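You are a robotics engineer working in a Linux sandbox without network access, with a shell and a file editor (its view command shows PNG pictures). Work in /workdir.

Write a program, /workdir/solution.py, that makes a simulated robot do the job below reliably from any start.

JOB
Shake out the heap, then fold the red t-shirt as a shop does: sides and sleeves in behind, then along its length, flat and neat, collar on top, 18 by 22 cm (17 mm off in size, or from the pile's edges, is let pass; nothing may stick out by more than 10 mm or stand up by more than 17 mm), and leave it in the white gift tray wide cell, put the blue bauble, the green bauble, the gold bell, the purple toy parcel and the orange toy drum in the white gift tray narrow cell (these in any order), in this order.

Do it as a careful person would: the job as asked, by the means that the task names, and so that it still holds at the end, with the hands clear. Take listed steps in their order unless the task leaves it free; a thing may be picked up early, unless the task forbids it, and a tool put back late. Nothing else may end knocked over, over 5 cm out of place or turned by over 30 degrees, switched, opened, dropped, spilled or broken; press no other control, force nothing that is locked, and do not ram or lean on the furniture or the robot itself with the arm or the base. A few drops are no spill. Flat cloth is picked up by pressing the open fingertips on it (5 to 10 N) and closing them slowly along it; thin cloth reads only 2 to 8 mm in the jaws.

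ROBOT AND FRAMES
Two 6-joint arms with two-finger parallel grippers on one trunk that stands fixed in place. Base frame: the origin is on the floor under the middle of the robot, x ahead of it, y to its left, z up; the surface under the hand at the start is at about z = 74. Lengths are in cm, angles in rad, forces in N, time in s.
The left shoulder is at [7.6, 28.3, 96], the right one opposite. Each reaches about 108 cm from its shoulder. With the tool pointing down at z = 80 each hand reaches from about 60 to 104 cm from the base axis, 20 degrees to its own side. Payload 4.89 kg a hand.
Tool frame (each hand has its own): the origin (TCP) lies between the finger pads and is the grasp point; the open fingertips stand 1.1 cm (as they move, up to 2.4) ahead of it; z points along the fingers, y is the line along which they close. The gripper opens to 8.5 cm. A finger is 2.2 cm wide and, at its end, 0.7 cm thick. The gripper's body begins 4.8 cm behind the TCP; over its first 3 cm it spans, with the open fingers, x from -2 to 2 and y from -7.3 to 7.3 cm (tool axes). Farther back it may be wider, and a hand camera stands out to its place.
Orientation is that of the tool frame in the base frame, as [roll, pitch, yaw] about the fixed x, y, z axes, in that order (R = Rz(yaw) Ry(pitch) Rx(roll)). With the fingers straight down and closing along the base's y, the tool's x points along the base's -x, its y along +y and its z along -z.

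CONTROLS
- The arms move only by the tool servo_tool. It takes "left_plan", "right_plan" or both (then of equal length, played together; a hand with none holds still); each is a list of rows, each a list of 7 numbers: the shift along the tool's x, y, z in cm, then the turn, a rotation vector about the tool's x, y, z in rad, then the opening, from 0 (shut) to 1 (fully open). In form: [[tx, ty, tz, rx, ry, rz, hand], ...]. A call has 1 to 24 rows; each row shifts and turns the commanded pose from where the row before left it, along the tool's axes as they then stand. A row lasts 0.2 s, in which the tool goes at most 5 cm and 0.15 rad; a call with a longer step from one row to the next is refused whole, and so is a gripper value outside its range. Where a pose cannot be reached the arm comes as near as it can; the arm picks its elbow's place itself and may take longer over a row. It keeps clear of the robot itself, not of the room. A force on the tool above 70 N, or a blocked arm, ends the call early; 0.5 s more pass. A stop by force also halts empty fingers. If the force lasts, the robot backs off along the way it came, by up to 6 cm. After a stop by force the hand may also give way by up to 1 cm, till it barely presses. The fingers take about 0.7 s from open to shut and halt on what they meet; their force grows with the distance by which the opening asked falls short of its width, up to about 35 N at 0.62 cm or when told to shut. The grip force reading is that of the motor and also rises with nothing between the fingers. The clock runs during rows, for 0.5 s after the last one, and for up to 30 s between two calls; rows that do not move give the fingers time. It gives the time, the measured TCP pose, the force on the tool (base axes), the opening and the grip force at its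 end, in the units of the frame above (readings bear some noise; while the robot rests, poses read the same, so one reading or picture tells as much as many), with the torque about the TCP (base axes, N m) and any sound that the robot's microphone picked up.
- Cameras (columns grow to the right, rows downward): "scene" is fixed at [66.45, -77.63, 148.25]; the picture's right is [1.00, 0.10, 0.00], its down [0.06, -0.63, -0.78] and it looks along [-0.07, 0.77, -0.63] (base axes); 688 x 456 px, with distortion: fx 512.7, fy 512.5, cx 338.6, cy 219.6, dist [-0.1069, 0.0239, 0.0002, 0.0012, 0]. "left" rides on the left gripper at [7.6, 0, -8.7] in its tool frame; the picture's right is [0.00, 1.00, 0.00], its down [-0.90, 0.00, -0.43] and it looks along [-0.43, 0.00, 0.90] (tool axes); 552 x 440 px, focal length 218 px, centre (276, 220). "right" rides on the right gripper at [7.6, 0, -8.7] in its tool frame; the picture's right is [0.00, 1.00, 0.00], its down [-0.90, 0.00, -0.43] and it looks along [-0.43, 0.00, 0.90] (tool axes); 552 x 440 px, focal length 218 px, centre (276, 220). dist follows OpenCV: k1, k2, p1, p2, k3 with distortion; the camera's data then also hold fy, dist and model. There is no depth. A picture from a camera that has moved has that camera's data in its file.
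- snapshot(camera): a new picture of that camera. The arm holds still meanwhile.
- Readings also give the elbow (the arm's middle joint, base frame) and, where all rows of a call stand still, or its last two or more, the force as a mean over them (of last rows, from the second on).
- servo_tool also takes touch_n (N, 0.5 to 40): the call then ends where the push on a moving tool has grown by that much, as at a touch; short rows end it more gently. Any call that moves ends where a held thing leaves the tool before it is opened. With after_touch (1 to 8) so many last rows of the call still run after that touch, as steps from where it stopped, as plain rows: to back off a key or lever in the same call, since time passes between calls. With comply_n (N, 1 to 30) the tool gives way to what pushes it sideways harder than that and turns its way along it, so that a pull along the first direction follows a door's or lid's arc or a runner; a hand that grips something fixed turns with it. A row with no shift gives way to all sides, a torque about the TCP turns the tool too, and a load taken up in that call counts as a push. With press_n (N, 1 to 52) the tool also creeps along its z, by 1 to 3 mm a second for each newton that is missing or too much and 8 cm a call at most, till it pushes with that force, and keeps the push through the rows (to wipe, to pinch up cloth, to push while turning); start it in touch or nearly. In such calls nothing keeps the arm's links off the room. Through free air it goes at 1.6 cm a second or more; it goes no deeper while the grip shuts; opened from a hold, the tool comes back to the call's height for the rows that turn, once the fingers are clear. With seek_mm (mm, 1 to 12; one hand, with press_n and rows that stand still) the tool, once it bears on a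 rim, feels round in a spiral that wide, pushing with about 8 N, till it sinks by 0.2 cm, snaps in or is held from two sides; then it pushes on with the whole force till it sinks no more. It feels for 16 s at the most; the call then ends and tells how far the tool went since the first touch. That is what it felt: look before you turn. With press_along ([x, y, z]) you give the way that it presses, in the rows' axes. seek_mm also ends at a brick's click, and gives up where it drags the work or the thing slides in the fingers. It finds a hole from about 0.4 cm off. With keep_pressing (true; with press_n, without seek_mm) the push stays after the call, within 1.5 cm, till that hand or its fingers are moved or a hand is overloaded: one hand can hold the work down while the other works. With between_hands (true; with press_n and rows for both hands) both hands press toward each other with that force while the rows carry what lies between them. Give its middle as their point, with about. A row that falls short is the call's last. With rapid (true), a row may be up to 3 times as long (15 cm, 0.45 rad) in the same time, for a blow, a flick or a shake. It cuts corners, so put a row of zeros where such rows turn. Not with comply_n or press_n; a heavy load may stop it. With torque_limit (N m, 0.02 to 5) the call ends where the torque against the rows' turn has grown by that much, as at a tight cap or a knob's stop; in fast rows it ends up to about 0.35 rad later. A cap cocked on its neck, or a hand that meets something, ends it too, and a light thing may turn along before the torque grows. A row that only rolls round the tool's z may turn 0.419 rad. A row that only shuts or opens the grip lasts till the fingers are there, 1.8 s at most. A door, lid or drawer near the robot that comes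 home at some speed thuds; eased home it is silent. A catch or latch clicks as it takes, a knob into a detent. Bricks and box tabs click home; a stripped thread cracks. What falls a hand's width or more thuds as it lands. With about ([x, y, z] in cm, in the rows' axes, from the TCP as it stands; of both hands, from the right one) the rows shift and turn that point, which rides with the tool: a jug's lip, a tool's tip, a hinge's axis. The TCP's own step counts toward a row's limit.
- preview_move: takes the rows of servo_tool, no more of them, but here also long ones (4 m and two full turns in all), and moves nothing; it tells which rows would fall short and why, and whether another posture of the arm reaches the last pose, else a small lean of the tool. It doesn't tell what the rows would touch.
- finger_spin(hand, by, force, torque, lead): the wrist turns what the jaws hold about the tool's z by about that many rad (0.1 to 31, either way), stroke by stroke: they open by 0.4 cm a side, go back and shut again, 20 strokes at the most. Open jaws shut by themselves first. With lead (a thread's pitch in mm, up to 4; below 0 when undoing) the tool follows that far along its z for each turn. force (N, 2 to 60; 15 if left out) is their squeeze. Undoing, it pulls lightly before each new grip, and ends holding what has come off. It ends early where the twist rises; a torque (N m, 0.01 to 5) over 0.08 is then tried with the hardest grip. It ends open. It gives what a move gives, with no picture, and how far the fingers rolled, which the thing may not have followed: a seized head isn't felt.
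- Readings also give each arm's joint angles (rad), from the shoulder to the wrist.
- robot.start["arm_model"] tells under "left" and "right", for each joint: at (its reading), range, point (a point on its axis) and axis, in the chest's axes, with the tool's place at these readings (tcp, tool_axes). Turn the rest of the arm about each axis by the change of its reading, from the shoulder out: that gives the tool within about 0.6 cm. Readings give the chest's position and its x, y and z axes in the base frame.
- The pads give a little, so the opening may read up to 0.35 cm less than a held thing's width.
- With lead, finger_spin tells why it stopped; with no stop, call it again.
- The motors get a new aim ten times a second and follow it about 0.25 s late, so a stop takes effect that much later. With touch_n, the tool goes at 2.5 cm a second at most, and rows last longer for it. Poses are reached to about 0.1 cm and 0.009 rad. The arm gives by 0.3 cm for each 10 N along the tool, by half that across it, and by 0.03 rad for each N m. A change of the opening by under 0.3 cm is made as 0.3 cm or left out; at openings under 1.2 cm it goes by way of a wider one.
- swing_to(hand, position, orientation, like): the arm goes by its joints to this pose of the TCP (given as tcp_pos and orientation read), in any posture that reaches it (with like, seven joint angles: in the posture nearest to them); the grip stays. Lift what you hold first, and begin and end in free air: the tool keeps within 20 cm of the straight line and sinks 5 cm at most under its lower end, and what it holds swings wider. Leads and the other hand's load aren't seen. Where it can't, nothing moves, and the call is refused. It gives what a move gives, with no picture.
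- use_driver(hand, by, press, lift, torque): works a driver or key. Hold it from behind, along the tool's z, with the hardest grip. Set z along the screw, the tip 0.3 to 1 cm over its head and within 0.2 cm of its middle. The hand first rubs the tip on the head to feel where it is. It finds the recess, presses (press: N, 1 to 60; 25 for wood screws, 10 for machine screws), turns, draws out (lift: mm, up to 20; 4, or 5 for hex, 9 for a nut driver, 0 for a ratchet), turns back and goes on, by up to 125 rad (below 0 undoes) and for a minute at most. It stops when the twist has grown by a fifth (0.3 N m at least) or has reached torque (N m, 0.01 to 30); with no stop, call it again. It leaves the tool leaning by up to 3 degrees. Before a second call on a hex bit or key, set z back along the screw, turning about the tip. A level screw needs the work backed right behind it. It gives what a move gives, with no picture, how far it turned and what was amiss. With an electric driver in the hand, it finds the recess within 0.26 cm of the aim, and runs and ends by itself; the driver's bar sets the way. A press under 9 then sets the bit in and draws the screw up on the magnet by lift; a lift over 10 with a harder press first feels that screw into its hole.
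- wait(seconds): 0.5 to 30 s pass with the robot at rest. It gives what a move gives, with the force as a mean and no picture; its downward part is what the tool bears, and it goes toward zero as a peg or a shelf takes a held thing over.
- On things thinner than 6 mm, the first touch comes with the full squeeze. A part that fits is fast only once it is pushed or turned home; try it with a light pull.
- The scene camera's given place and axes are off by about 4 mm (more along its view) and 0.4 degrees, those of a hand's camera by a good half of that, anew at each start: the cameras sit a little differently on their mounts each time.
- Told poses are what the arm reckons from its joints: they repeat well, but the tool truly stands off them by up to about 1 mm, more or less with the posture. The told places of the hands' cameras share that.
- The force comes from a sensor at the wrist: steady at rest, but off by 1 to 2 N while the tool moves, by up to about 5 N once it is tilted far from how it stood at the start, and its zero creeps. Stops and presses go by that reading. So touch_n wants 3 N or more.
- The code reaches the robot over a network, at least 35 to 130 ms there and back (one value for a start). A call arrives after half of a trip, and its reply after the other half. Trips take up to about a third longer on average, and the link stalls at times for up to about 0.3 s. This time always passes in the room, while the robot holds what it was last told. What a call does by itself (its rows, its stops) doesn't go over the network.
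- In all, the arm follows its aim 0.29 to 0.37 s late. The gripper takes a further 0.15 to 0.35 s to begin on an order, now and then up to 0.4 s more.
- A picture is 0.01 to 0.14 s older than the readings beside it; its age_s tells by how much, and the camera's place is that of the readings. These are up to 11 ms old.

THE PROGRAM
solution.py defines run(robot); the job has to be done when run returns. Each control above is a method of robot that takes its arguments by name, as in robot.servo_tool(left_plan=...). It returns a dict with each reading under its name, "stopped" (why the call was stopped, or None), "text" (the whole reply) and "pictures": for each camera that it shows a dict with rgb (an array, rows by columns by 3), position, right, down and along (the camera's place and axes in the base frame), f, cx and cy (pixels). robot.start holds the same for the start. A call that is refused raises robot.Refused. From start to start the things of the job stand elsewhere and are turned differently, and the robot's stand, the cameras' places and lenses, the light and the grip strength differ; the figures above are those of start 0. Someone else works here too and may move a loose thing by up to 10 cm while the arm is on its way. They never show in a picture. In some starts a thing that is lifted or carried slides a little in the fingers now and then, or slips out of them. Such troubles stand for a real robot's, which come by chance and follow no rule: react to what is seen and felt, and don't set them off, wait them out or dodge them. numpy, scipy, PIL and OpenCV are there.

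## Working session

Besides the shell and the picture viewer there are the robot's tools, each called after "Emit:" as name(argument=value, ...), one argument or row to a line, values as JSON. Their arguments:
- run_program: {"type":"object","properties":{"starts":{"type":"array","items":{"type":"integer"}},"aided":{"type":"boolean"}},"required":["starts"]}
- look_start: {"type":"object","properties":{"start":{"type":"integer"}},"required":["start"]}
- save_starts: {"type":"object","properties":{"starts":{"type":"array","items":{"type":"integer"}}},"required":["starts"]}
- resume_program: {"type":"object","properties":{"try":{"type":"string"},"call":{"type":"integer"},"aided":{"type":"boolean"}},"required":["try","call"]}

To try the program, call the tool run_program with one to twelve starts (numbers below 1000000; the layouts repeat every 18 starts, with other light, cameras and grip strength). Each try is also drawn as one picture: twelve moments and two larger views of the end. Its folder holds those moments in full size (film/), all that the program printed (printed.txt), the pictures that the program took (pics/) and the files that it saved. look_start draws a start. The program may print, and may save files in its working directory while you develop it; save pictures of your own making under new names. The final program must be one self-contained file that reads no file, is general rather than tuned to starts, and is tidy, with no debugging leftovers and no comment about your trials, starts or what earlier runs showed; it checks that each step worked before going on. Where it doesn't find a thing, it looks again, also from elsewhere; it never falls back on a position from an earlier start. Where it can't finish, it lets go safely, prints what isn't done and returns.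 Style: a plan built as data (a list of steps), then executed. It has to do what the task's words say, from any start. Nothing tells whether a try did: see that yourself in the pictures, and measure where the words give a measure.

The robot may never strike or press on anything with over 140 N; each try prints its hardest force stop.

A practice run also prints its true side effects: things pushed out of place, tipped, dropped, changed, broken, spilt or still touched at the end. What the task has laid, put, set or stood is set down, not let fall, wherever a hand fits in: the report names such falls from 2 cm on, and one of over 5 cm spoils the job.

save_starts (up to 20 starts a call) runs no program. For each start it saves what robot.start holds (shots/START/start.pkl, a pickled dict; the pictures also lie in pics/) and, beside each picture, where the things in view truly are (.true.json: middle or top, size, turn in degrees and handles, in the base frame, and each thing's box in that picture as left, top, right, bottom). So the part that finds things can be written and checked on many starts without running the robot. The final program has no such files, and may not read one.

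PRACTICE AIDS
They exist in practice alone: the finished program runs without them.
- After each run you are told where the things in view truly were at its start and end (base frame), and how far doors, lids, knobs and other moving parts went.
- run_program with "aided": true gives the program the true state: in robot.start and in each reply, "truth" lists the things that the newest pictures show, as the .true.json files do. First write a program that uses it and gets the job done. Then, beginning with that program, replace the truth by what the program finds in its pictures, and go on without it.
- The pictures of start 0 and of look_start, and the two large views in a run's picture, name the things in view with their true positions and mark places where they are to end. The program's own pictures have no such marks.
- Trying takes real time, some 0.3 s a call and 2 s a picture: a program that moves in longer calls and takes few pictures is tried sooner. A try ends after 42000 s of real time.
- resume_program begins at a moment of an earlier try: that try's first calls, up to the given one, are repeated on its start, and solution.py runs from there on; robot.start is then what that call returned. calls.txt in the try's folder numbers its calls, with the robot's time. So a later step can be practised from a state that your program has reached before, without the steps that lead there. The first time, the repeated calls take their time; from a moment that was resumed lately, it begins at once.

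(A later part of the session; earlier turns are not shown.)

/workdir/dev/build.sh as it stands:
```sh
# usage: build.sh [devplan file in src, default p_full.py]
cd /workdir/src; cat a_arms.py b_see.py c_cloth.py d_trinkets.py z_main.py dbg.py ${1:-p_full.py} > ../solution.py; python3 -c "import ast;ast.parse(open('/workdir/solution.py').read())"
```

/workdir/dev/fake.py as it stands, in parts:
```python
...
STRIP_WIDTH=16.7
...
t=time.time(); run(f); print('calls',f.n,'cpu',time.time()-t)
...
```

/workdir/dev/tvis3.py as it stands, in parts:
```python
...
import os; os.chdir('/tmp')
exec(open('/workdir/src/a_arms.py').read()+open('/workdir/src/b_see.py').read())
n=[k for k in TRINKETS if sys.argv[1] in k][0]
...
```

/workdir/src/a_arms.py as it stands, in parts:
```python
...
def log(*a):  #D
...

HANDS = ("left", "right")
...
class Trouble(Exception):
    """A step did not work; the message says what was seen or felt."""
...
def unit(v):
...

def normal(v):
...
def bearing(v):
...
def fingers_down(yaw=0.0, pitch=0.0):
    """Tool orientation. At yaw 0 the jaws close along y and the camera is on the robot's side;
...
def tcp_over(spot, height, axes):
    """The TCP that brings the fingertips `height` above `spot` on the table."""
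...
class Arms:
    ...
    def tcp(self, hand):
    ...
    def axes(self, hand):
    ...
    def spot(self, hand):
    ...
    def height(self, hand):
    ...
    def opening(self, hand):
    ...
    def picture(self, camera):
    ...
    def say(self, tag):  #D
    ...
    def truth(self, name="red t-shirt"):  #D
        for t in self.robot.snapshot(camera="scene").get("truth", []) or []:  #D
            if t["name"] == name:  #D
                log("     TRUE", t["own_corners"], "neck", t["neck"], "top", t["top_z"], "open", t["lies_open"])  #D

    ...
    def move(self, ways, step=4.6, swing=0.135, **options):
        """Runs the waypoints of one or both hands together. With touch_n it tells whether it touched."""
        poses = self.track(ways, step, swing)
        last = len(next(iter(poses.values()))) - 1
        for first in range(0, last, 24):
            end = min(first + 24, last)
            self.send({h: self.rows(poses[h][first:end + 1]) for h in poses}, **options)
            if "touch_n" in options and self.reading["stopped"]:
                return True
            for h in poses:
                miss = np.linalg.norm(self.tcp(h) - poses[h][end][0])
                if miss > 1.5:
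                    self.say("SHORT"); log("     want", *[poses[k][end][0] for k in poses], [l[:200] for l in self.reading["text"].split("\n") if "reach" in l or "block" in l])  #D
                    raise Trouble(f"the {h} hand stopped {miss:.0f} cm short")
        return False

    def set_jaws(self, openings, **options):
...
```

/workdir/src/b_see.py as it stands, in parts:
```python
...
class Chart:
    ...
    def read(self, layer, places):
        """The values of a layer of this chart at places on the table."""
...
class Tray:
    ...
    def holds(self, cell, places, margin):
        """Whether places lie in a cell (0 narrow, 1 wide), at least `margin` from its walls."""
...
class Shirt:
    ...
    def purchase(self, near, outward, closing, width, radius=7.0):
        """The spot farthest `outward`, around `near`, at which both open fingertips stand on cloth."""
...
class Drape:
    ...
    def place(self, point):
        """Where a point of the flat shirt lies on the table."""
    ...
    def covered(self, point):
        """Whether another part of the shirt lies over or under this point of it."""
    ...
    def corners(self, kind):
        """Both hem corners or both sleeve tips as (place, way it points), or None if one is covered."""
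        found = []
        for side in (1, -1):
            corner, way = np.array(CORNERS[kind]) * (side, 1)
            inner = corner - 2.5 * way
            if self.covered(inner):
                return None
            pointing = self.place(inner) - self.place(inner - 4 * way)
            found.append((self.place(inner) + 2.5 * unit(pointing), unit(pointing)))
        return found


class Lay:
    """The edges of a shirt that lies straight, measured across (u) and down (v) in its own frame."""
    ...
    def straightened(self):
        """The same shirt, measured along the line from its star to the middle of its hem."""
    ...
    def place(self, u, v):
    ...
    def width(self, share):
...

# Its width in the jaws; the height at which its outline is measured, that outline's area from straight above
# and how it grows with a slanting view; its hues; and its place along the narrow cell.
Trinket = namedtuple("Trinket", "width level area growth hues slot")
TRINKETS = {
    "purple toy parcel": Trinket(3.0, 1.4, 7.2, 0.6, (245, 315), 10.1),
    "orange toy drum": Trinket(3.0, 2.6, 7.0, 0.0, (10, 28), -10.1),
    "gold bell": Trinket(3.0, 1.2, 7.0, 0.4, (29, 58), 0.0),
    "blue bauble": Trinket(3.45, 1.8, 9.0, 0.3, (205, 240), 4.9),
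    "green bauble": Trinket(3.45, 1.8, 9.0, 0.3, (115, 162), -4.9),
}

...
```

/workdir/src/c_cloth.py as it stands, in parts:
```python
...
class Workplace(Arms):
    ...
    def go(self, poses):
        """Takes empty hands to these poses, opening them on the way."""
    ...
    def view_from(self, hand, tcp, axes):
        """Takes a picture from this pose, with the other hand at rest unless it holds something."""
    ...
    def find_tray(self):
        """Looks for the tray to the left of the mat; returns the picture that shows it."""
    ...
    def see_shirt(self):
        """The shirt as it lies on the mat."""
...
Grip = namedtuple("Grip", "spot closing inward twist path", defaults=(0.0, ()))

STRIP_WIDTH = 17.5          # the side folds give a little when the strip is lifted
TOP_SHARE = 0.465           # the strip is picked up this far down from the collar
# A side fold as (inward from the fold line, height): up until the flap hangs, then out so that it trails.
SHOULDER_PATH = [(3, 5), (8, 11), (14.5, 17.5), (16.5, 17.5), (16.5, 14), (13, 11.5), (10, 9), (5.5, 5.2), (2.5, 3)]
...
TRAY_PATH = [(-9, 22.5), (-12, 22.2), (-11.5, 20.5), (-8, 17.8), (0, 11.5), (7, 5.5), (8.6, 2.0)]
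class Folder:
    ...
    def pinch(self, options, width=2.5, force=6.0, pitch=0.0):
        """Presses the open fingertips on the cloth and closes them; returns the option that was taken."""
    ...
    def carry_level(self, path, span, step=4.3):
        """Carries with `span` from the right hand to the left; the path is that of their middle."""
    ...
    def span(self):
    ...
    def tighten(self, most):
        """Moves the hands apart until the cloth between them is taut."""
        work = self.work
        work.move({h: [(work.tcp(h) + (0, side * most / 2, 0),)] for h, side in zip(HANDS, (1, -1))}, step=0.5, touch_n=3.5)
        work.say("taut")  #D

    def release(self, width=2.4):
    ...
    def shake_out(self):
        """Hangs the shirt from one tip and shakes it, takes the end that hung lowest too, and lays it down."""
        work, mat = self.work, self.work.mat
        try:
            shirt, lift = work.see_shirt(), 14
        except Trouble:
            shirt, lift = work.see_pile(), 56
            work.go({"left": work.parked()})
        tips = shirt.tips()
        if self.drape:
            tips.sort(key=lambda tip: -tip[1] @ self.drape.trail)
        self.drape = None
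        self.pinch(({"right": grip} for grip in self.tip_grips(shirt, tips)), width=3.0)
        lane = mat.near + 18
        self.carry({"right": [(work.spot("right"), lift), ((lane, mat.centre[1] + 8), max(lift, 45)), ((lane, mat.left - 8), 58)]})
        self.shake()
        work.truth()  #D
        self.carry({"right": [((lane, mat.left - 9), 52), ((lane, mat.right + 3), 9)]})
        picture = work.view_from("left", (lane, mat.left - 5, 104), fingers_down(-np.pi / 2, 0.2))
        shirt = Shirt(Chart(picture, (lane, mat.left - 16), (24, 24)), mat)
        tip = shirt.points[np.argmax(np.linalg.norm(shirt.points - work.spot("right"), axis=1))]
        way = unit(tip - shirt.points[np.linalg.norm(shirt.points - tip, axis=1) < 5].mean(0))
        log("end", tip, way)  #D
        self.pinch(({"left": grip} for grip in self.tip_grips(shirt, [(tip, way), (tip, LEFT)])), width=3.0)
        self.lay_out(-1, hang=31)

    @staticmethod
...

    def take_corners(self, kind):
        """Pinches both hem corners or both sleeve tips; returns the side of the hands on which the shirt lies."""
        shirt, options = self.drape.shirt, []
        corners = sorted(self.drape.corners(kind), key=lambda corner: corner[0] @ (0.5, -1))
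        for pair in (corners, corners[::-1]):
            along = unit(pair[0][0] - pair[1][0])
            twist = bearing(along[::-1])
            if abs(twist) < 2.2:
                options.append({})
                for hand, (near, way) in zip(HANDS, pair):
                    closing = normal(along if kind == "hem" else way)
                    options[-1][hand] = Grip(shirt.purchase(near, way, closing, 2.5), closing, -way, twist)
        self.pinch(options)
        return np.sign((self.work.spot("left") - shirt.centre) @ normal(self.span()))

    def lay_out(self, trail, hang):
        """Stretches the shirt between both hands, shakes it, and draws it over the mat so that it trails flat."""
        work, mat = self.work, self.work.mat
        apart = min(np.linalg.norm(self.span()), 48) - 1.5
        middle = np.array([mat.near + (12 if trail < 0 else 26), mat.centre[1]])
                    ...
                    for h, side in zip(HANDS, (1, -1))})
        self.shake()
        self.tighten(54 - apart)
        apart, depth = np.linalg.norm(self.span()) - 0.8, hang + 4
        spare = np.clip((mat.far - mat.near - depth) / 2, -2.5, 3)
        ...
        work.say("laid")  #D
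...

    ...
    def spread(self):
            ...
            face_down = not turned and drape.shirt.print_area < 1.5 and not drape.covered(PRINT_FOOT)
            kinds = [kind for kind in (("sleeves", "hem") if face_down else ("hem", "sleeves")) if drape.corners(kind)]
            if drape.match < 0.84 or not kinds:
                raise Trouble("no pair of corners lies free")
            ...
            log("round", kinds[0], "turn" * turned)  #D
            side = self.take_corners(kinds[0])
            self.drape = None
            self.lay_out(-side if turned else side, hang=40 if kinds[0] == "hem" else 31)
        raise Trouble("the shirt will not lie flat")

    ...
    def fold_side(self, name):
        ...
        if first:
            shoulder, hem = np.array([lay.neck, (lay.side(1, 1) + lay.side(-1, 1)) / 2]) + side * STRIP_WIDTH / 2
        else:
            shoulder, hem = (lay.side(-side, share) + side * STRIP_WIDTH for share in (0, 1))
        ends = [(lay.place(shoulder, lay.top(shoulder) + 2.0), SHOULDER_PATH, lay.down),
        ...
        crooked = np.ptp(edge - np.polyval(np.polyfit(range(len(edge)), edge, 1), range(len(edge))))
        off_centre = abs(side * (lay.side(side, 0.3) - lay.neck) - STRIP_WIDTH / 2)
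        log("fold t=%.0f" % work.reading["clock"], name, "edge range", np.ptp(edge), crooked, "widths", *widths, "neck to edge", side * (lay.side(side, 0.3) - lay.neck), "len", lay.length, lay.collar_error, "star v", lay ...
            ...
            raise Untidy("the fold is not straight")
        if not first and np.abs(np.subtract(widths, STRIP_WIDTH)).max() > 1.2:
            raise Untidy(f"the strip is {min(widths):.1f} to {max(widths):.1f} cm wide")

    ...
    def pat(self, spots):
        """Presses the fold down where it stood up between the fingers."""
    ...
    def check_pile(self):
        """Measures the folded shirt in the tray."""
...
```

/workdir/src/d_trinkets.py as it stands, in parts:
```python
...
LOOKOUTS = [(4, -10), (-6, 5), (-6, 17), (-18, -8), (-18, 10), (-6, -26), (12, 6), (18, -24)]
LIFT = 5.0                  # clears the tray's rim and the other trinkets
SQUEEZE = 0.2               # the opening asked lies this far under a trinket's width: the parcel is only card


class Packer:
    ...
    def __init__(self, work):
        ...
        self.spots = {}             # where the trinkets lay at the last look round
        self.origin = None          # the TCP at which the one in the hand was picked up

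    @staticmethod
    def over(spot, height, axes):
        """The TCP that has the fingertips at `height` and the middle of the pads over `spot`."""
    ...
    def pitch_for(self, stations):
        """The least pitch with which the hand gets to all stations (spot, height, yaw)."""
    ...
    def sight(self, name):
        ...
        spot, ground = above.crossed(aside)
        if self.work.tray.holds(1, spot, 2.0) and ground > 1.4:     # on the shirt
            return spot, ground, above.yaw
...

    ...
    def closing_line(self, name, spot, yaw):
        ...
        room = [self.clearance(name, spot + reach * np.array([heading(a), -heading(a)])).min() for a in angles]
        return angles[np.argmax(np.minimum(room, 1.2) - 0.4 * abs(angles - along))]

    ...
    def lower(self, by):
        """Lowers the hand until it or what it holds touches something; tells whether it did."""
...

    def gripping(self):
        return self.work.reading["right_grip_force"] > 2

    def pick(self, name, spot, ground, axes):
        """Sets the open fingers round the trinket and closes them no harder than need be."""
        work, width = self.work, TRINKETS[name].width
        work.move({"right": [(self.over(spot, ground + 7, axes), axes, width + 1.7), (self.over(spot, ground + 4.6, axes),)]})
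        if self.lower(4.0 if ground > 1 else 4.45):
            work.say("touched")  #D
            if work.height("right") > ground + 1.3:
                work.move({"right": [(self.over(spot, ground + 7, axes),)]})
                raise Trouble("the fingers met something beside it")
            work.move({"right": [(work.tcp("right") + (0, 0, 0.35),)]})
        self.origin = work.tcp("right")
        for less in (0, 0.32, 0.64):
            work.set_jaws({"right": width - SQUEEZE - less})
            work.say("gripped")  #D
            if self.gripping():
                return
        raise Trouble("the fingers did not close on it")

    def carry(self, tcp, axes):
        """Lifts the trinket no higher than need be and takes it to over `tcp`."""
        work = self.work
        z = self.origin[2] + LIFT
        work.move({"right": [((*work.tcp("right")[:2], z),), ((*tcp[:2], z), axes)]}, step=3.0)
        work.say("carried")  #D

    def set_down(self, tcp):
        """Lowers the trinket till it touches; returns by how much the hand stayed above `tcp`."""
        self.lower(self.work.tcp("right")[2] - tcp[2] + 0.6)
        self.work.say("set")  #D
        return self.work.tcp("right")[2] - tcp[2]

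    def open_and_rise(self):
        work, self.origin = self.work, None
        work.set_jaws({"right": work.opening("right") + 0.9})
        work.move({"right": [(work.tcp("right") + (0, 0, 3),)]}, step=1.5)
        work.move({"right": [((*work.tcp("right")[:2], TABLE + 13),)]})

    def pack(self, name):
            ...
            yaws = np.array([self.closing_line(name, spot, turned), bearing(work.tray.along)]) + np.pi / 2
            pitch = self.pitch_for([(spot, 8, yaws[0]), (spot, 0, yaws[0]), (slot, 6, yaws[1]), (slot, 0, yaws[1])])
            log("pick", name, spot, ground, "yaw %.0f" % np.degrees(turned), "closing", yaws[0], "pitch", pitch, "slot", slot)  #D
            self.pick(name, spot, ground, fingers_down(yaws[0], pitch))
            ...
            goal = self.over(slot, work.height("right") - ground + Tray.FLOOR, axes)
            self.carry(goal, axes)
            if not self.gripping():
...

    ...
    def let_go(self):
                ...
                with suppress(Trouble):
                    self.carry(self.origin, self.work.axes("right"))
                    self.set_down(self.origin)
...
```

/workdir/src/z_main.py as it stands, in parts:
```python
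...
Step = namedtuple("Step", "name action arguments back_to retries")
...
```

View /workdir/pics/m.png

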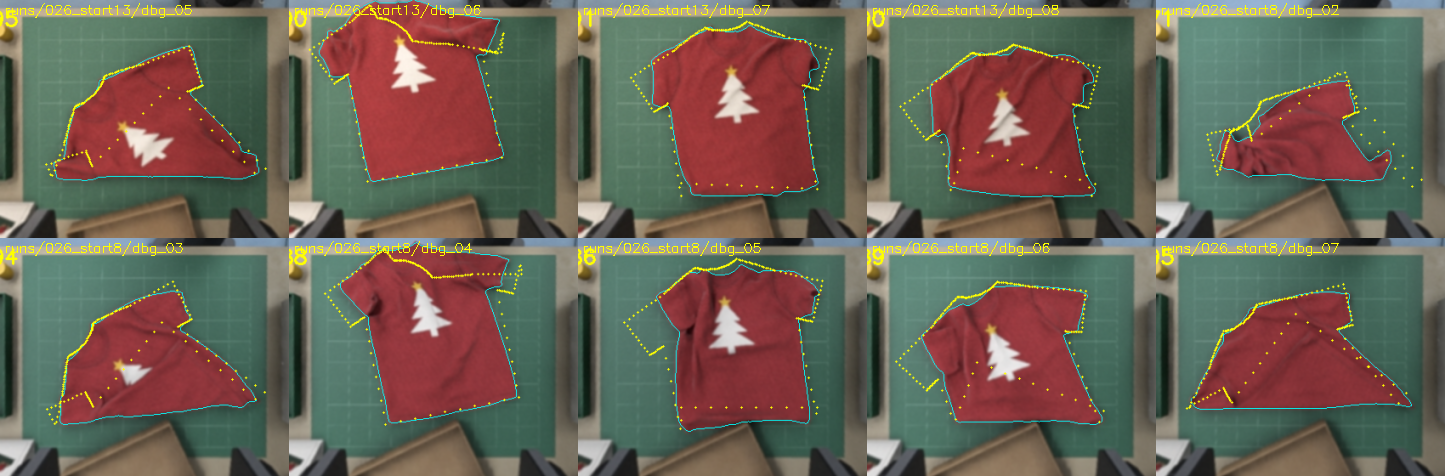

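```bash
cd /workdir && python3 - <<'E'
import glob,re
for d in sorted(glob.glob('runs/02[456]_*')):
    out={};name=None
    for l in open(d+'/log.txt'):
        if l.startswith('pick'): name=' '.join(l.split()[1:3]).split()[0]; out.setdefault(name,[]).append([])
        m=re.match(r'\s+(gripped|carried|set) .* r\[.*o=(\S+) g=(\d+)',l)
        if m and name: out[name][-1].append('%s%s/%s'%(m[1][0],m[2],m[3]))
    if out: print(d[5:],' || '.join(k[0:2]+' '+' | '.join(' '.join(x[:-1] if len(x)>2 else x) for x in v) for k,v in out.items() if k in('purple','blue','green')))
E
```

```text
024_start21 pu g2.73/30 s2.68/29
024_start23 pu g2.77/36 s2.71/35
024_start26 pu g2.48/38 s2.40/38
024_start29 pu g2.81/21 s2.81/21
024_start34 pu g2.60/29 s2.60/29
025_start23 pu g3.00/4 c3.00/4 || bl g3.43/2 g3.43/20 c3.43/20 || gr g3.43/1 g3.43/20 c3.43/20
025_start26 pu g2.96/5 c2.96/5 || bl g3.44/2 g3.44/18 c3.44/18 s3.44/18 c3.44/18 | g3.44/2 g3.44/18 c3.44/18 || gr g3.44/3 c3.44/3
025_start29 pu g2.96/2 g2.96/9 c2.96/9 || bl g3.46/0 g3.46/17 c3.46/18 || gr g3.46/2 g3.46/18 c3.46/19
025_start30 pu g2.95/3 c2.95/4 || bl g3.44/2 g3.44/16 c3.44/16 || gr g3.44/2 g3.44/16 c3.44/16
025_start31 pu g3.00/4 c3.00/3
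025_start34 pu g3.00/4 c3.00/4 || bl g3.44/2 g3.44/17 c3.44/17 || gr g3.44/2 g3.44/17 c3.44/17
026_start1 pu g3.00/3 c2.97/3 || bl g3.43/3 c3.43/3 || gr g3.43/4 c3.43/4
026_start10 pu g2.96/4 c2.96/5 || bl g3.47/29 | g3.43/4 || gr g3.43/35 | g3.43/35 | g3.43/35 | g3.43/36 | g3.43/22 | g3.47/18 c3.47/18
026_start11 pu g2.95/6 c2.95/6 || bl g3.44/23 c3.44/23 || gr g3.44/18 c3.44/22
026_start14 pu g2.97/4 c2.97/4 || bl g3.43/17 c3.43/16 || gr g3.43/32 c3.43/32
026_start15 pu g2.97/6 c2.97/6 || bl g3.45/18 c3.45/18 || gr g3.45/24 c3.45/24
026_start16 pu g2.95/8 c2.95/8 || bl g3.44/35 | g3.44/17 | g3.72/14 c3.76/16 | g3.76/15 c3.29/0 |  | g3.79/18 c3.19/0 | 
026_start3 pu g2.97/5 c2.97/5 || bl g3.45/16 c3.45/16 || gr g3.45/41 | g3.45/16 c3.45/16
026_start5 pu g2.99/2 c2.99/3 || bl g3.45/21 c3.45/24 || gr g3.45/23 c3.45/24
```

```bash
cd /workdir && grep -n "blue bauble" runs/026_start16/log.txt | head -3; awk '/pick blue/{f=1} f' runs/026_start16/log.txt | head -44 | sed 's/l\[[^r]* r\[/r[/' | cut -c1-210; grep -n "SQUEEZE\|less" runs/025_start23/solution.py
```

```text
74:pick blue bauble [37.41, 11.75] 0.4 yaw -34 closing 1.57 pitch 0 slot [60.99, -1.56]
79:TROUBLE t=376 pack the blue bauble the right hand stopped 27 cm short
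83:pick blue bauble [37.53, 11.73] 0.4 yaw -34 closing 1.57 pitch 0 slot [60.89, -1.56]
pick blue bauble [37.41, 11.75] 0.4 yaw -34 closing 1.57 pitch 0 slot [60.99, -1.56]
   gripped t=375/3071 r[37.5, 11.8, 77.0] F[0, 0, 0] o=3.44 g=35
   STOP stopped in row 3 (right hand): the held thing left the tool; the commanded pose is now the measured one
   SHORT t=376/3071 r[37.6, 11.7, 81.9] F[0, 0, -1] o=3.29 g=0
     want [60.99, -1.56, 81.98] []
TROUBLE t=376 pack the blue bauble the right hand stopped 27 cm short
look t=383 (4, -10) tray [55.99, 10.37, -0.0] 0.7099999785423279 {'gold': [56.2, -1.6], 'green': [36.6, 6.0], 'orange': [45.7, -1.7], 'purple': [66.5, -1.4]}
look t=385 (-6, 5) tray [55.99, 10.37, -0.0] 0.7099999785423279 {'blue': [37.0, 11.5], 'gold': [56.2, -1.6], 'green': [36.6, 6.0], 'orange': [45.7, -1.7], 'purple': [66.5, -1.4]}
     crossed [37.53, 11.73] [36.93, 11.67] rise 0.87 areas 10.35 10.78
pick blue bauble [37.53, 11.73] 0.4 yaw -34 closing 1.57 pitch 0 slot [60.89, -1.56]
   gripped t=394/3085 r[37.6, 11.8, 77.0] F[0, 0, 0] o=3.44 g=17
   STOP stopped in row 6 (right hand): the held thing left the tool; the commanded pose is now the measured one
   SHORT t=396/3089 r[47.4, 6.2, 82.0] F[0, 0, -1] o=3.29 g=0
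     want [60.89, -1.56, 81.99] []
TROUBLE t=396 pack the blue bauble the right hand stopped 16 cm short
look t=404 (4, -10) tray [56.09, 10.37, -0.0] 0.7200000286102295 {'gold': [56.2, -1.6], 'green': [36.7, 6.0], 'orange': [45.7, -1.7], 'purple': [66.5, -1.4]}
look t=406 (-6, 5) tray [56.09, 10.37, -0.0] 0.7200000286102295 {'blue': [43.3, 8.9], 'gold': [56.2, -1.6], 'green': [36.7, 6.0], 'orange': [45.7, -1.7], 'purple': [66.5, -1.4]}
     crossed [44.22, 9.64] [42.43, 9.41] rise 2.28 areas 10.53 11.06
pick blue bauble [44.22, 9.64] 0.4 yaw -5 closing 1.57 pitch 0 slot [60.99, -1.56]
   touched t=414/3119 r[44.3, 9.7, 77.6] F[0, 0, 2] o=5.16 g=0
   gripped t=420/3190 r[44.2, 9.6, 77.9] F[1, 0, -1] o=3.72 g=14
   carried t=423/3218 r[61.0, -1.5, 82.9] F[0, 0, -2] o=3.76 g=16
   set t=426/3261 r[61.0, -1.5, 78.0] F[0, 0, 0] o=3.76 g=14
look t=440 (4, -10) tray [70.13, -0.81, 0.0] 0.41999998688697815 {'gold': [73.4, -12.5], 'orange': [62.9, -12.8], 'purple': [84.5, -12.2]}
look t=442 (-6, 5) tray [70.13, -0.81, 0.0] 0.41999998688697815 {'blue': [60.8, -1.4], 'gold': [73.4, -12.5], 'green': [37.1, 5.8], 'orange': [62.9, -12.8], 'purple': [84.5, -12.2]}
TROUBLE t=442 pack the blue bauble it does not lie in the narrow cell
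look t=449 (4, -10) tray [74.23, -0.61, 0.0] 0.550000011920929 {'gold': [73.3, -12.4], 'orange': [62.7, -12.8], 'purple': [84.0, -12.2]}
look t=451 (-6, 5) tray [74.23, -0.61, 0.0] 0.550000011920929 {'blue': [60.4, -1.4], 'gold': [73.3, -12.4], 'orange': [62.7, -12.8], 'purple': [84.0, -12.2]}
     crossed [61.29, -0.63] [59.49, -0.87] rise 2.33 areas 10.33 10.97
pick blue bauble [61.29, -0.63] 0.4 yaw -12 closing 1.57 pitch 0 slot [79.13, -12.54]
   touched t=460/3330 r[61.3, -0.6, 77.9] F[0, -1, 2] o=5.16 g=0
   gripped t=463/3362 r[61.3, -0.6, 78.2] F[-1, 0, 2] o=3.76 g=15
   STOP stopped in row 10 (right hand): the force on the tool passed its limit at 95 N (the readings are from after the stop); t
   SHORT t=466/3393 r[74.7, -10.5, 82.5] F[-2, 0, -1] o=5.16 g=3
     want [79.13, -12.54, 83.2] []
TROUBLE t=466 pack the blue bauble the right hand stopped 5 cm short
   carried t=468/3413 r[61.2, -0.5, 83.2] F[0, -1, -1] o=3.29 g=0
   set t=471/3416 r[61.1, -0.5, 77.6] F[0, -1, 0] o=3.29 g=0
look t=480 (4, -10) tray [85.13, -10.15, 0.04] 0.49000000953674316 {'gold': [85.3, -22.8], 'orange': [75.3, -22.7], 'purple': [93.9, -22.3]}
look t=483 (-6, 5) tray [85.13, -10.15, 0.04] 0.49000000953674316 {'blue': [72.4, -11.9], 'gold': [85.3, -22.8], 'orange': [75.3, -22.7], 'purple': [93.9, -22.3]}
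     crossed [73.6, -10.66] [71.16, -11.26] rise 3.02 areas 11.1 10.63
pick blue bauble [73.6, -10.66] 0.4 yaw -10 closing 1.61 pitch 0 slot [89.51, -21.91]
   touched t=490/3457 r[73.7, -10.6, 78.1] F[0, 0, 1] o=5.21 g=0
TROUBLE t=491 pack the blue bauble the fingers met something beside it
22:EMPTY = 0.08                # shut jaws that read less than this hold nothing
631:        """Takes a picture from this pose, with the other hand at rest unless it holds something."""
1005:SQUEEZE = 0.14              # the opening asked lies this far under a trinket's width: the parcel is only card
1110:        for less in (0, 0.32, 0.64):
1111:            work.set_jaws({"right": width - SQUEEZE - less})
```

```bash
cd /workdir && cp -r src dev/src_026 && python3 - <<'E'
import re
def sub(path, old, new, count=1):
    s=open(path).read()
    assert s.count(old)>=1, (path, old)
    assert count!=1 or s.count(old)==1, (path, old, s.count(old))
    open(path,'w').write(s.replace(old,new))
A,B,C,D,Z=['src/'+n for n in ('a_arms.py','b_see.py','c_cloth.py','d_trinkets.py','z_main.py')]
sub(A,'''raise Trouble(f"the {h} hand stopped {miss:.0f} cm short")''','''raise Trouble(f"the {h} hand stopped {miss:.0f} cm short ({self.reading['stopped'] or 'out of reach'})")''')
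sub(A,'''"top", t["top_z"], "open", t["lies_open"])''','''"top", t["top_z"], "open", t["lies_open"], "corners", t["corners"], "c", t["centre"])''')
# ---- cloth
sub(C,'''STRIP_WIDTH = 17.5          # the side folds give a little when the strip is lifted
TOP_SHARE = 0.465 ''','''STRIP_WIDTHS = np.array([17.3, 16.1])   # at the shoulders and the hem: the side folds give when the strip is lifted
TOP_SHARE = 0.475 ''')
sub(C,'''        """Moves the hands apart until the cloth between them is taut."""
        work = self.work
        work.move({h: [(work.tcp(h) + (0, side * most / 2, 0),)] for h, side in zip(HANDS, (1, -1))}, step=0.5, touch_n=3.5)
        work.say("taut")  #D
''','''        """Moves the hands apart bit by bit until the cloth between them is just taut, or they are `most` apart."""
        work, pulls = self.work, []
        while True:
            pulls.append((work.reading["right_contact_force"][1] - work.reading["left_contact_force"][1]) / 2)
            gain = min(1.7, most - np.linalg.norm(self.span()))
            if gain < 0.3 or pulls[-1] > np.median(pulls[:3]) + 1.2:
                log("     pulls", np.array(pulls))  #D
                work.say("taut")  #D
                return
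            work.move({h: [(work.tcp(h) + (0, side * gain / 2, 0),)] for h, side in zip(HANDS, (1, -1))})
''')
sub(C,'''        self.lay_out(-1, hang=31)
''','''        self.lay_out(-1, *HOLDS["diagonal"])
''')
sub(C,'''# A side fold as (inward''','''# Held by two corners: how far the shirt hangs down, and how far apart the hands may go.
HOLDS = {"diagonal": (31, 49.0), "sleeves": (31, 45.5), "hem": (40, 30.2)}
# A side fold as (inward''')
sub(C,'''    def take_corners(self, kind):
        """Pinches both hem corners or both sleeve tips; returns the side of the hands on which the shirt lies."""
        shirt, options = self.drape.shirt, []
''','''    def corner_grips(self, kind):
        """The ways to share both hem corners or both sleeve tips between the hands; none if they do not lie free."""
        shirt, options = self.drape.shirt, []
''')
sub(C,'''        corners = sorted(self.drape.corners(kind), key=lambda corner: corner[0] @ (0.5, -1))
        for pair in (corners, corners[::-1]):
            along = unit(pair[0][0] - pair[1][0])
            twist = bearing(along[::-1])
            if abs(twist) < 2.2:
                options.append({})
                for hand, (near, way) in zip(HANDS, pair):
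                    closing = normal(along if kind == "hem" else way)
                    options[-1][hand] = Grip(shirt.purchase(near, way, closing, 2.5), closing, -way, twist)
        self.pinch(options)
        return np.sign((self.work.spot("left") - shirt.centre) @ normal(self.span()))

    def lay_out(self, trail, hang):
''','''        corners = sorted(self.drape.corners(kind), key=lambda corner: corner[0] @ (0.5, -1))
        for pair in (corners, corners[::-1]) if corners else ():
            along = unit(pair[0][0] - pair[1][0])
            twist, grips = bearing(along[::-1]), {}
            with suppress(Trouble):
                for hand, (near, way) in zip(HANDS, pair):
                    closing = normal(along if kind == "hem" else way)
                    grips[hand] = Grip(shirt.purchase(near, way, closing, 2.5) - 0.5 * way, closing, -way, twist)
                if abs(twist) < 2.2:
                    options.append(grips)
        return options

    def lay_out(self, trail, hang, most):
''')
sub(C,'''apart = min(np.linalg.norm(self.span()), 48) - 1.5''','''apart = min(np.linalg.norm(self.span()), most) - 1.5''')
sub(C,'''        self.tighten(54 - apart)
        apart, depth = np.linalg.norm(self.span()) - 0.8, hang + 4''','''        self.tighten(most)
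        apart, depth = np.linalg.norm(self.span()) - 0.2, hang + 4''')
sub(C,'''            kinds = [kind for kind in (("sleeves", "hem") if face_down else ("hem", "sleeves")) if drape.corners(kind)]
''','''            kinds = [kind for kind in (("sleeves", "hem") if face_down else ("hem", "sleeves")) if self.corner_grips(kind)]
''')
sub(C,'''            side = self.take_corners(kinds[0])
            self.drape = None
            self.lay_out(-side if turned else side, hang=40 if kinds[0] == "hem" else 31)
''','''            self.pinch(self.corner_grips(kinds[0]))
            side = np.sign((self.work.spot("left") - drape.shirt.centre) @ normal(self.span()))
            self.drape = None
            self.lay_out(-side if turned else side, *HOLDS[kinds[0]])
''')
sub(B,'''"""Both hem corners or both sleeve tips as (place, way it points), or None if one is covered."""''','''"""Both hem corners or both sleeve tips as (place, way it points); neither if one is covered."""''')
sub(B,'''            if self.covered(inner):
                return None''','''            if self.covered(inner):
                return []''')
sub(C,'''+ side * STRIP_WIDTH / 2
        else:
            shoulder, hem = (lay.side(-side, share) + side * STRIP_WIDTH for share in (0, 1))''','''+ side * STRIP_WIDTHS / 2
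        else:
            shoulder, hem = np.array([lay.side(-side, 0), lay.side(-side, 1)]) + side * STRIP_WIDTHS''')
sub(C,'''- lay.neck) - STRIP_WIDTH / 2)''','''- lay.neck) - STRIP_WIDTHS[0] / 2)''')
sub(C,'''np.subtract(widths, STRIP_WIDTH)''','''np.subtract(widths, STRIP_WIDTHS.mean())''')
# ---- trinkets
sub(B,'''# Its width in the jaws; the height at which its outline is measured, that outline's area from straight above
# and how it grows with a slanting view; its hues; and its place along the narrow cell.
Trinket = namedtuple("Trinket", "width level area growth hues slot")
TRINKETS = {
    "purple toy parcel": Trinket(3.0, 1.4, 7.2, 0.6, (245, 315), 10.1),
    "orange toy drum": Trinket(3.0, 2.6, 7.0, 0.0, (10, 28), -10.1),
    "gold bell": Trinket(3.0, 1.2, 7.0, 0.4, (29, 58), 0.0),
    "blue bauble": Trinket(3.45, 1.8, 9.0, 0.3, (205, 240), 4.9),
    "green bauble": Trinket(3.45, 1.8, 9.0, 0.3, (115, 162), -4.9),
''','''# Its width in the jaws and by how much they may squeeze it; the height at which its outline is measured, that
# outline's area from straight above and how it grows with a slanting view; its hues; its place along the cell.
Trinket = namedtuple("Trinket", "width squeeze level area growth hues slot")
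TRINKETS = {
    "purple toy parcel": Trinket(3.0, 0.2, 1.4, 7.2, 0.6, (245, 315), 10.1),
    "orange toy drum": Trinket(3.0, 0.2, 2.6, 7.0, 0.0, (10, 28), -10.1),
    "gold bell": Trinket(3.0, 0.2, 1.2, 7.0, 0.4, (29, 58), 0.0),
    "blue bauble": Trinket(3.45, 0.41, 1.8, 9.0, 0.3, (205, 240), 4.9),
    "green bauble": Trinket(3.45, 0.41, 1.8, 9.0, 0.3, (115, 162), -4.9),
''')
sub(D,'''LIFT = 5.0                  # clears the tray's rim and the other trinkets
SQUEEZE = 0.2               # the opening asked lies this far under a trinket's width: the parcel is only card
''','''LIFT = 4.5                  # clears the tray's rim and the trinkets that are packed already
''')
sub(D,'''        self.origin = None          # the TCP at which the one in the hand was picked up
''','''        self.origin = None          # the TCP at which the one in the hand was picked up
        self.picks = Counter()      # how often each has been reached for
''')
sub(D,'''if self.work.tray.holds(1, spot, 2.0) and ground > 1.4:     # on the shirt''','''if self.work.tray.holds(1, spot, 0.0) and ground > 1.6:     # on the shirt''')
sub(D,'''        return angles[np.argmax(np.minimum(room, 1.2) - 0.4 * abs(angles - along))]''','''        liked = along - 0.9 * (self.picks[name] % 3)
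        return angles[np.argmax(np.minimum(room, 1.2) - 0.4 * abs(angles - liked))]''')
s=open(D).read()
a=s.index('    def gripping(self):'); b=s.index('    def set_down(self')
s=s[:a]+'''    def gripping(self):
        work = self.work
        return work.reading["right_grip_force"] > 3 or work.opening("right") > work.asked["right"] + 0.12

    def close_on(self, trinket):
        """Closes the fingers in small steps, no harder than need be; tells whether they hold the trinket alone."""
        work = self.work
        for less in np.arange(trinket.squeeze % 0.32, 1.2, 0.32):
            work.set_jaws({"right": trinket.width - less})
            work.say("gripped")  #D
            if work.opening("right") > trinket.width + 0.15:
                return False
            if less > trinket.squeeze - 0.1 and self.gripping():
                return True
        raise Trouble("the fingers did not close on it")

    def pick(self, name, spot, ground, axes):
        """Sets the open fingers round the trinket and grips it, keeping them off the shirt."""
        work, trinket = self.work, TRINKETS[name]
        spare = 0.7 if work.tray.holds(1, spot, 0.0) else 0.15
        self.picks[name] += 1
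        work.move({"right": [(self.over(spot, ground + 7, axes), axes, trinket.width + 1.7), (self.over(spot, ground + 4.6, axes),)]})
        if self.lower(4.6 - spare):
            work.say("touched")  #D
            if work.height("right") > ground + spare + 1.1:
                work.move({"right": [(self.over(spot, ground + 7, axes),)]})
                raise Trouble("the fingers met something beside it")
            work.move({"right": [(work.tcp("right") + (0, 0, spare + 0.2),)]})
        for _ in range(3):
            self.origin = work.tcp("right")
            if self.close_on(trinket):
                return
            work.set_jaws({"right": trinket.width + 1.7})
            work.move({"right": [(work.tcp("right") + (0, 0, 0.5),)]})
        raise Trouble("something else lies between the fingers")

    def carry(self, tcp, axes):
        """Lifts the trinket no higher than need be and takes it to over `tcp`, round the shirt if it can."""
        work, tray = self.work, self.work.tray
        z = max(self.origin[2] + 2.0, tcp[2] + LIFT)
        here, path = work.tcp("right")[:2], [tcp[:2]]
        ahead = (here - tray.centre) @ tray.along
        if ahead < -tray.HALF and tray.holds(0, tcp[:2], 0.0):
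            lane = min(ahead + 2.5, -tray.HALF - 3)
            path = [here + (lane - ahead) * tray.along, tray.narrow + lane * tray.along, tcp[:2]]
        work.move({"right": [((*here, z),), *(((*spot, z), None if spot is path[0] else axes) for spot in path), (None, axes)]}, step=3.0)
        work.say("carried")  #D

'''+s[b:]
open(D,'w').write(s)
E
grep -n "take_corners\|STRIP_WIDTH\b\|SQUEEZE" src/*.py; cat dev/fake.py | head -60
```

```text
"""dry run: ideal servo, pictures replayed from files; catches plain coding slips"""
import sys,os,pickle,glob,time,traceback
sys.path.insert(0,'/workdir/dev'); os.chdir('/tmp')
from tools import load
exec(open('/workdir/solution.py').read())
R='/workdir/runs/018_start12/pics/'
class Fake:
    class Refused(Exception): pass
    def __init__(s):
        s.start=pickle.load(open('/workdir/shots/12/start.pkl','rb')); s.r=dict(s.start); s.n=0; s.thick=0.3
        s.q={'right':[R+f'{n:03d}_right.png' for n in (3,6,8,36,52,67,81,91,101)],
             'left':[R+'021_left.png',R+'002_left.png',sorted(glob.glob('/workdir/runs/022_start12/pics/*left.png'))[-7],sorted(glob.glob('/workdir/runs/022_start12/pics/*left.png'))[-1]]}
    def snapshot(s,camera):
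        if camera=='scene': return {}
        q=s.q[camera]; return {'pictures':{camera:load(q.pop(0) if q else R+'002_left.png')}}
    def preview_move(s,**k):
        assert all(len(v)<=24 for v in k.values()) and len({len(v) for v in k.values()})==1
        return {'text':'fine'}
    def servo_tool(s,**k):
        r=s.r=dict(s.r); r['stopped']=None; s.n+=1
        assert len({len(v) for n,v in k.items() if 'plan' in n})==1
        for h in HANDS:
            rows=k.get(h+'_plan')
            if not rows: continue
            assert len(rows)<=24
            if 'touch_n' in k: rows=rows[:-2]; r['stopped']='as much as was asked'
            p=np.array(r[h+'_tcp_pos'],float); R=Rotation.from_euler('xyz',r[h+'_orientation']).as_matrix()
            for w in rows:
                m=3 if k.get('rapid') else 1
                assert np.linalg.norm(w[:3])<=5*m and np.linalg.norm(w[3:6])<=.15*m,w
                p=p+R@w[:3]; R=R@turn(w[3:6])
            r[h+'_tcp_pos']=p.tolist(); r[h+'_orientation']=Rotation.from_matrix(R).as_euler('xyz').tolist(); r[h+'_opening']=max(s.thick,rows[-1][6]*8.5)
        r['clock']+=0.2*max(len(v) for n,v in k.items() if 'plan' in n)+0.6
        return r
open('log.txt','w')
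f=Fake()
_pick=Packer.pick
def pick(self,name,*a):
    f.thick=3.0; return _pick(self,name,*a)
Packer.gripping=lambda s:True
Packer.pick=pick
Sighting.crossed=lambda a,b:(a.spot,0.4)
_p=Packer.packed; seen=Counter()
def packed(self,name):
    _p(self,name); seen[name]+=1; return seen[name]>1
Packer.packed=packed
_S=Sighting.__init__
def S(self,picture,name,near,half):
    _S(self,load(R+'113_left.png' if 'green' not in name else R+'002_left.png'),name,(50,18),(20,20))
Sighting.__init__=S
STRIP_WIDTH=16.7
_D=Drape.__init__; TR=[-1,1,-1,1]
def D(self,shirt,line,trail):
    t=TR.pop(0); _D(self,shirt,np.array([75.4 if t<0 else 42.5,line[1]]),t*AHEAD)
Drape.__init__=D
t=time.time(); run(f); print('calls',f.n,'cpu',time.time()-t)
print(''.join(l[:210]+'\n' for l in open('log.txt').read().split('\n') if not l.startswith('   ')))
```

```bash
cd /workdir && cat > dev/sub.py <<'E'
A,B,C,D,Z=['/workdir/src/'+n for n in ('a_arms.py','b_see.py','c_cloth.py','d_trinkets.py','z_main.py')]
def sub(path, old, new):
    s=open(path).read()
    assert s.count(old)==1, (path, old, s.count(old))
    open(path,'w').write(s.replace(old,new))
def between(path, start, end, new):
    s=open(path).read()
    assert s.count(start)==1,(start,s.count(start))
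    a=s.index(start); b=s.index(end,a) if end else len(s)
    open(path,'w').write(s[:a]+new+s[b:])
E
python3 - <<'E'
import sys; sys.path.insert(0,'dev')
from sub import *
between(D,'    def carry(self, tcp, axes):','    def set_down(self','''    def route(self, spot, slot):
        """The way from `spot` to `slot`; from before the tray it leads round the shirt, not over it."""
        tray = self.work.tray
        ahead = (spot - tray.centre) @ tray.along
        lane = min(ahead + 2.5, -tray.HALF - 3)
        return [spot + (lane - ahead) * tray.along, tray.narrow + lane * tray.along, slot] if ahead < -tray.HALF else [spot, slot]

    def carry(self, route, tcp, axes):
        """Lifts the trinket no higher than need be and takes it along `route` to over `tcp`."""
        work = self.work
        z, lean = max(self.origin[2] + 2.0, tcp[2] + LIFT), tcp[:2] - route[-1]
        work.move({"right": [((*work.tcp("right")[:2], z),), ((*(route[0] + lean), z),),
                             *(((*(spot + lean), z), axes) for spot in route[1:])]}, step=3.0)
        work.say("carried")  #D

''')
sub(D,'''            pitch = self.pitch_for([(spot, 8, yaws[0]), (spot, 0, yaws[0]), (slot, 6, yaws[1]), (slot, 0, yaws[1])])
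''','''            route = self.route(spot, slot)
            pitch = self.pitch_for([(spot, 8, yaws[0]), (spot, 0, yaws[0]), *((place, 5, yaws[1]) for place in route[1:]),
                                    (slot, 0, yaws[1])])
''')
sub(D,'self.carry(goal, axes)','self.carry(route, goal, axes)')
sub(D,'''self.carry(self.origin, self.work.axes("right"))''','''self.carry([self.origin[:2]], self.origin, self.work.axes("right"))''')
E
cat > src/p_full.py <<'E'
DEV_CLOCK, DEV_PASS = (330, 800), True
def DEVPLAN(plan, work, folder, packer):
    return plan
E
bash dev/build.sh && python3 dev/fake.py | tail -30
```

```text
end [64.1, -13.1] [0.39, 0.92]
drape t=54 apart 48.8 trail -1 match 0.93 [3.73, -24.61, -12.38, 0.03, -0.29] flat False print 0.0 ['sleeves']
round sleeves 
drape t=77 apart 45.12 trail 1.0 match 0.94 [0.05, 9.34, 4.31, 0.01, -1.62] flat False print 0.0 ['hem', 'sleeves']
round sleeves turn
drape t=101 apart 45.3 trail -1.0 match 0.96 [6.27, 10.44, 0.91, 0.06, -1.38] flat False print 19.12 ['hem', 'sleeves']
round hem 
drape t=125 apart 30.0 trail 1.0 match 0.94 [3.01, -43.27, 4.59, 0.08, -1.77] flat True print 67.2 ['hem', 'sleeves']
lay len 43.44 collar err 0.31 widths 31.7 31.4 down [-1.0, 0.07] neck off -0.12 star v 11.05
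fold t=141 left edge range 0.7 0.53 widths 27.4 30.8 24.0 24.2 23.9 neck to edge 7.93 len 43.43 0.35 star v 10.8
fold t=158 right edge range 0.7 0.55 widths 16.6 16.5 16.4 16.8 16.75 neck to edge 8.82 len 43.91 0.29 star v 10.56
tray [65.6, 20.6, -0.0] 0.7400000095367432 0.8199999928474426
tray again [66.3, 20.8, -0.0] 0.5099999904632568 1.0
tray [65.6, 20.6, -0.0] 0.7400000095367432 0.8399999737739563
pile t=199 len 22.1 width 18.43 widths 16.0 16.7 17.8 18.1 18.2 star u 0.11 axis [1.0, 0.06]
look t=206 (4, -10) tray [65.5, 20.6, 0.0] 0.7300000190734863 {'blue': [45.9, 11.8], 'gold': [46.8, 18.0], 'green': [45.7, 5.8], 'orange': [46.9, 29.8], 'purple': [46.4, 23.9]}
pick purple toy parcel [46.37, 23.89] 0.4 yaw 2 closing 1.61 pitch 0 slot [75.6, 8.68]
look t=229 (4, -10) tray [65.6, 20.6, -0.0] 0.7400000095367432 {'blue': [45.9, 11.8], 'gold': [46.8, 18.0], 'green': [45.7, 5.8], 'orange': [46.9, 29.8], 'purple': [46.4, 23.9]}
pick orange toy drum [46.85, 29.77] 0.4 yaw 2 closing 1.57 pitch 0 slot [55.5, 8.68]
look t=251 (4, -10) tray [65.5, 20.6, 0.0] 0.7300000190734863 {'blue': [45.9, 11.8], 'gold': [46.8, 18.0], 'green': [45.7, 5.8], 'orange': [46.9, 29.8], 'purple': [46.4, 23.9]}
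pick gold bell [46.79, 17.95] 0.4 yaw 11 closing 1.57 pitch 0 slot [65.4, 8.68]
look t=272 (4, -10) tray [65.6, 20.6, -0.0] 0.7400000095367432 {'blue': [45.9, 11.8], 'gold': [46.8, 18.0], 'green': [45.7, 5.8], 'orange': [46.9, 29.8], 'purple': [46.4, 23.9]}
pick blue bauble [45.9, 11.78] 0.4 yaw 31 closing 1.57 pitch 0 slot [70.5, 8.68]
look t=294 (4, -10) tray [65.5, 20.6, 0.0] 0.7300000190734863 {'blue': [45.9, 11.8], 'gold': [46.8, 18.0], 'green': [45.7, 5.8], 'orange': [46.9, 29.8], 'purple': [46.4, 23.9]}
pick green bauble [45.72, 5.78] 0.4 yaw 44 closing 1.57 pitch 0 slot [60.6, 8.68]
look t=315 (4, -10) tray [65.6, 20.6, -0.0] 0.7400000095367432 {'blue': [45.9, 11.8], 'gold': [46.8, 18.0], 'green': [45.7, 5.8], 'orange': [46.9, 29.8], 'purple': [46.4, 23.9]}
look t=318 (4, -10) tray [65.5, 20.6, 0.0] 0.7300000190734863 {'blue': [45.9, 11.8], 'gold': [46.8, 18.0], 'green': [45.7, 5.8], 'orange': [46.9, 29.8], 'purple': [46.4, 23.9]}
END t=319 []
```

```bash
cd /workdir && cat > src/x_last.py <<'E'
X = dict(inset=4.3, bite=7.0, pitch=0.4, step=3.0, prepat=False, path=TRAY_PATH, share=0.465, force=8.0, rapid=False, lift=31, gain=0.2, post=None)
X.update(VARIANT)
DEV_CLOCK, DEV_PASS = (330, 800), True
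def views(work):
    for d in ((6, -4, 94), (6, 4, 94), (6, 0, 100)):
        work.view_from("left", (*(work.tray.wide + d[:2]), d[2]), fingers_down(0, -0.3))
def last(work, self):
    lay = self.lay = Lay(work.see_shirt(), np.array([-1.0, 0.0])).straightened()
    log("X", {k: v for k, v in X.items() if k in VARIANT}, "strip", *[lay.width(s) for s in (0.1, 0.3, 0.5, 0.7, 0.9)])
    side = np.sign(normal(lay.down)[1])
    if X["prepat"]:
        axes = fingers_down(np.pi / 2)
        for s in (1, -1):
            for share in (0.16, 0.35, 0.72, 0.9):
                spot = lay.place(lay.side(s, share) - s * 0.8, lay.collar + share * lay.length)
                work.move({"right": [(tcp_over(work.spot("right"), 6, work.axes("right")),), (tcp_over(spot, 6, axes), axes, 2.0), (tcp_over(spot, 4, axes),)]})
                work.move({"right": [(tcp_over(spot, -1.0, axes),)]}, step=0.5, touch_n=20)
        work.move({"right": [(tcp_over(work.spot("right"), 8, axes),)]})
        lay = self.lay = Lay(work.see_shirt(), lay.down)
        log("strip", *[lay.width(s) for s in (0.1, 0.3, 0.5, 0.7, 0.9)])
    work.find_tray()
    way = np.sign(lay.down[0])
    twist = bearing(work.tray.along) - bearing(way * lay.down)
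    self.pinch([{h: Grip(lay.place(lay.side(s, 0.5) - s * X["inset"], lay.collar + X["share"] * lay.length), lay.down, np.zeros(2), twist)
                 for h, s in zip(HANDS, (side, -side))}], width=X["bite"], force=X["force"], pitch=X["pitch"])
    apart, middle = np.linalg.norm(self.span()) + X["gain"], work.spot("right") + self.span() / 2
    onward, across = way * work.tray.along, normal(work.tray.along)
    first = X["path"][0][0]
    self.carry_level([(middle, 14), (middle, X["lift"]), (work.tray.wide + first * onward, X["lift"])], apart * across)
    work.picture("left"); work.truth()
    path = [(work.tray.wide + x * onward, height) for x, height in [(first, X["lift"] - 3), *X["path"]]]
    if X["rapid"]:
        ways = self.along({h: [(spot + sd * apart * across / 2, height) for spot, height in path] for h, sd in zip(HANDS, (1, -1))}, self.grasp)
        work.move(ways, step=X["rapid"], rapid=True)
    else:
        self.carry_level(path, apart * across, step=X["step"])
    work.say("laid")
    self.release()
    self.pat([work.tray.wide + 9.5 * onward + y * across for y in (-6.5, 0, 6.5)])
    with suppress(Trouble):
        self.check_pile()
    views(work)
    if X["post"]:
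        X["post"](work, self)
        with suppress(Trouble):
            self.check_pile()
        views(work)
def DEVPLAN(plan, work, folder, packer):
    if work.reading["clock"] > 10:
        return [plan[0], Step("last", last, (work, folder), "last", 0)]
    return plan[:6] + [Step("views", views, (work,), "views", 0)] + plan[6:]
E
cat > dev/xb.sh <<'E'
# usage: xb.sh "python dict of variant" [x file]
cd /workdir/src; (cat a_arms.py b_see.py c_cloth.py d_trinkets.py z_main.py dbg.py; echo "VARIANT = $1"; cat ${2:-x_last.py}) > ../solution.py; python3 -c "import ast;ast.parse(open('/workdir/solution.py').read())"
E
bash dev/xb.sh "dict(prepat=True)"; sed -n '134,139p' runs/026_start15/calls.txt
```

```text
134 324.0 s preview_move
135 325.8 s servo_tool
136 325.9 s snapshot
137 326.4 s preview_move
138 328.4 s servo_tool
139 328.5 s snapshot
```

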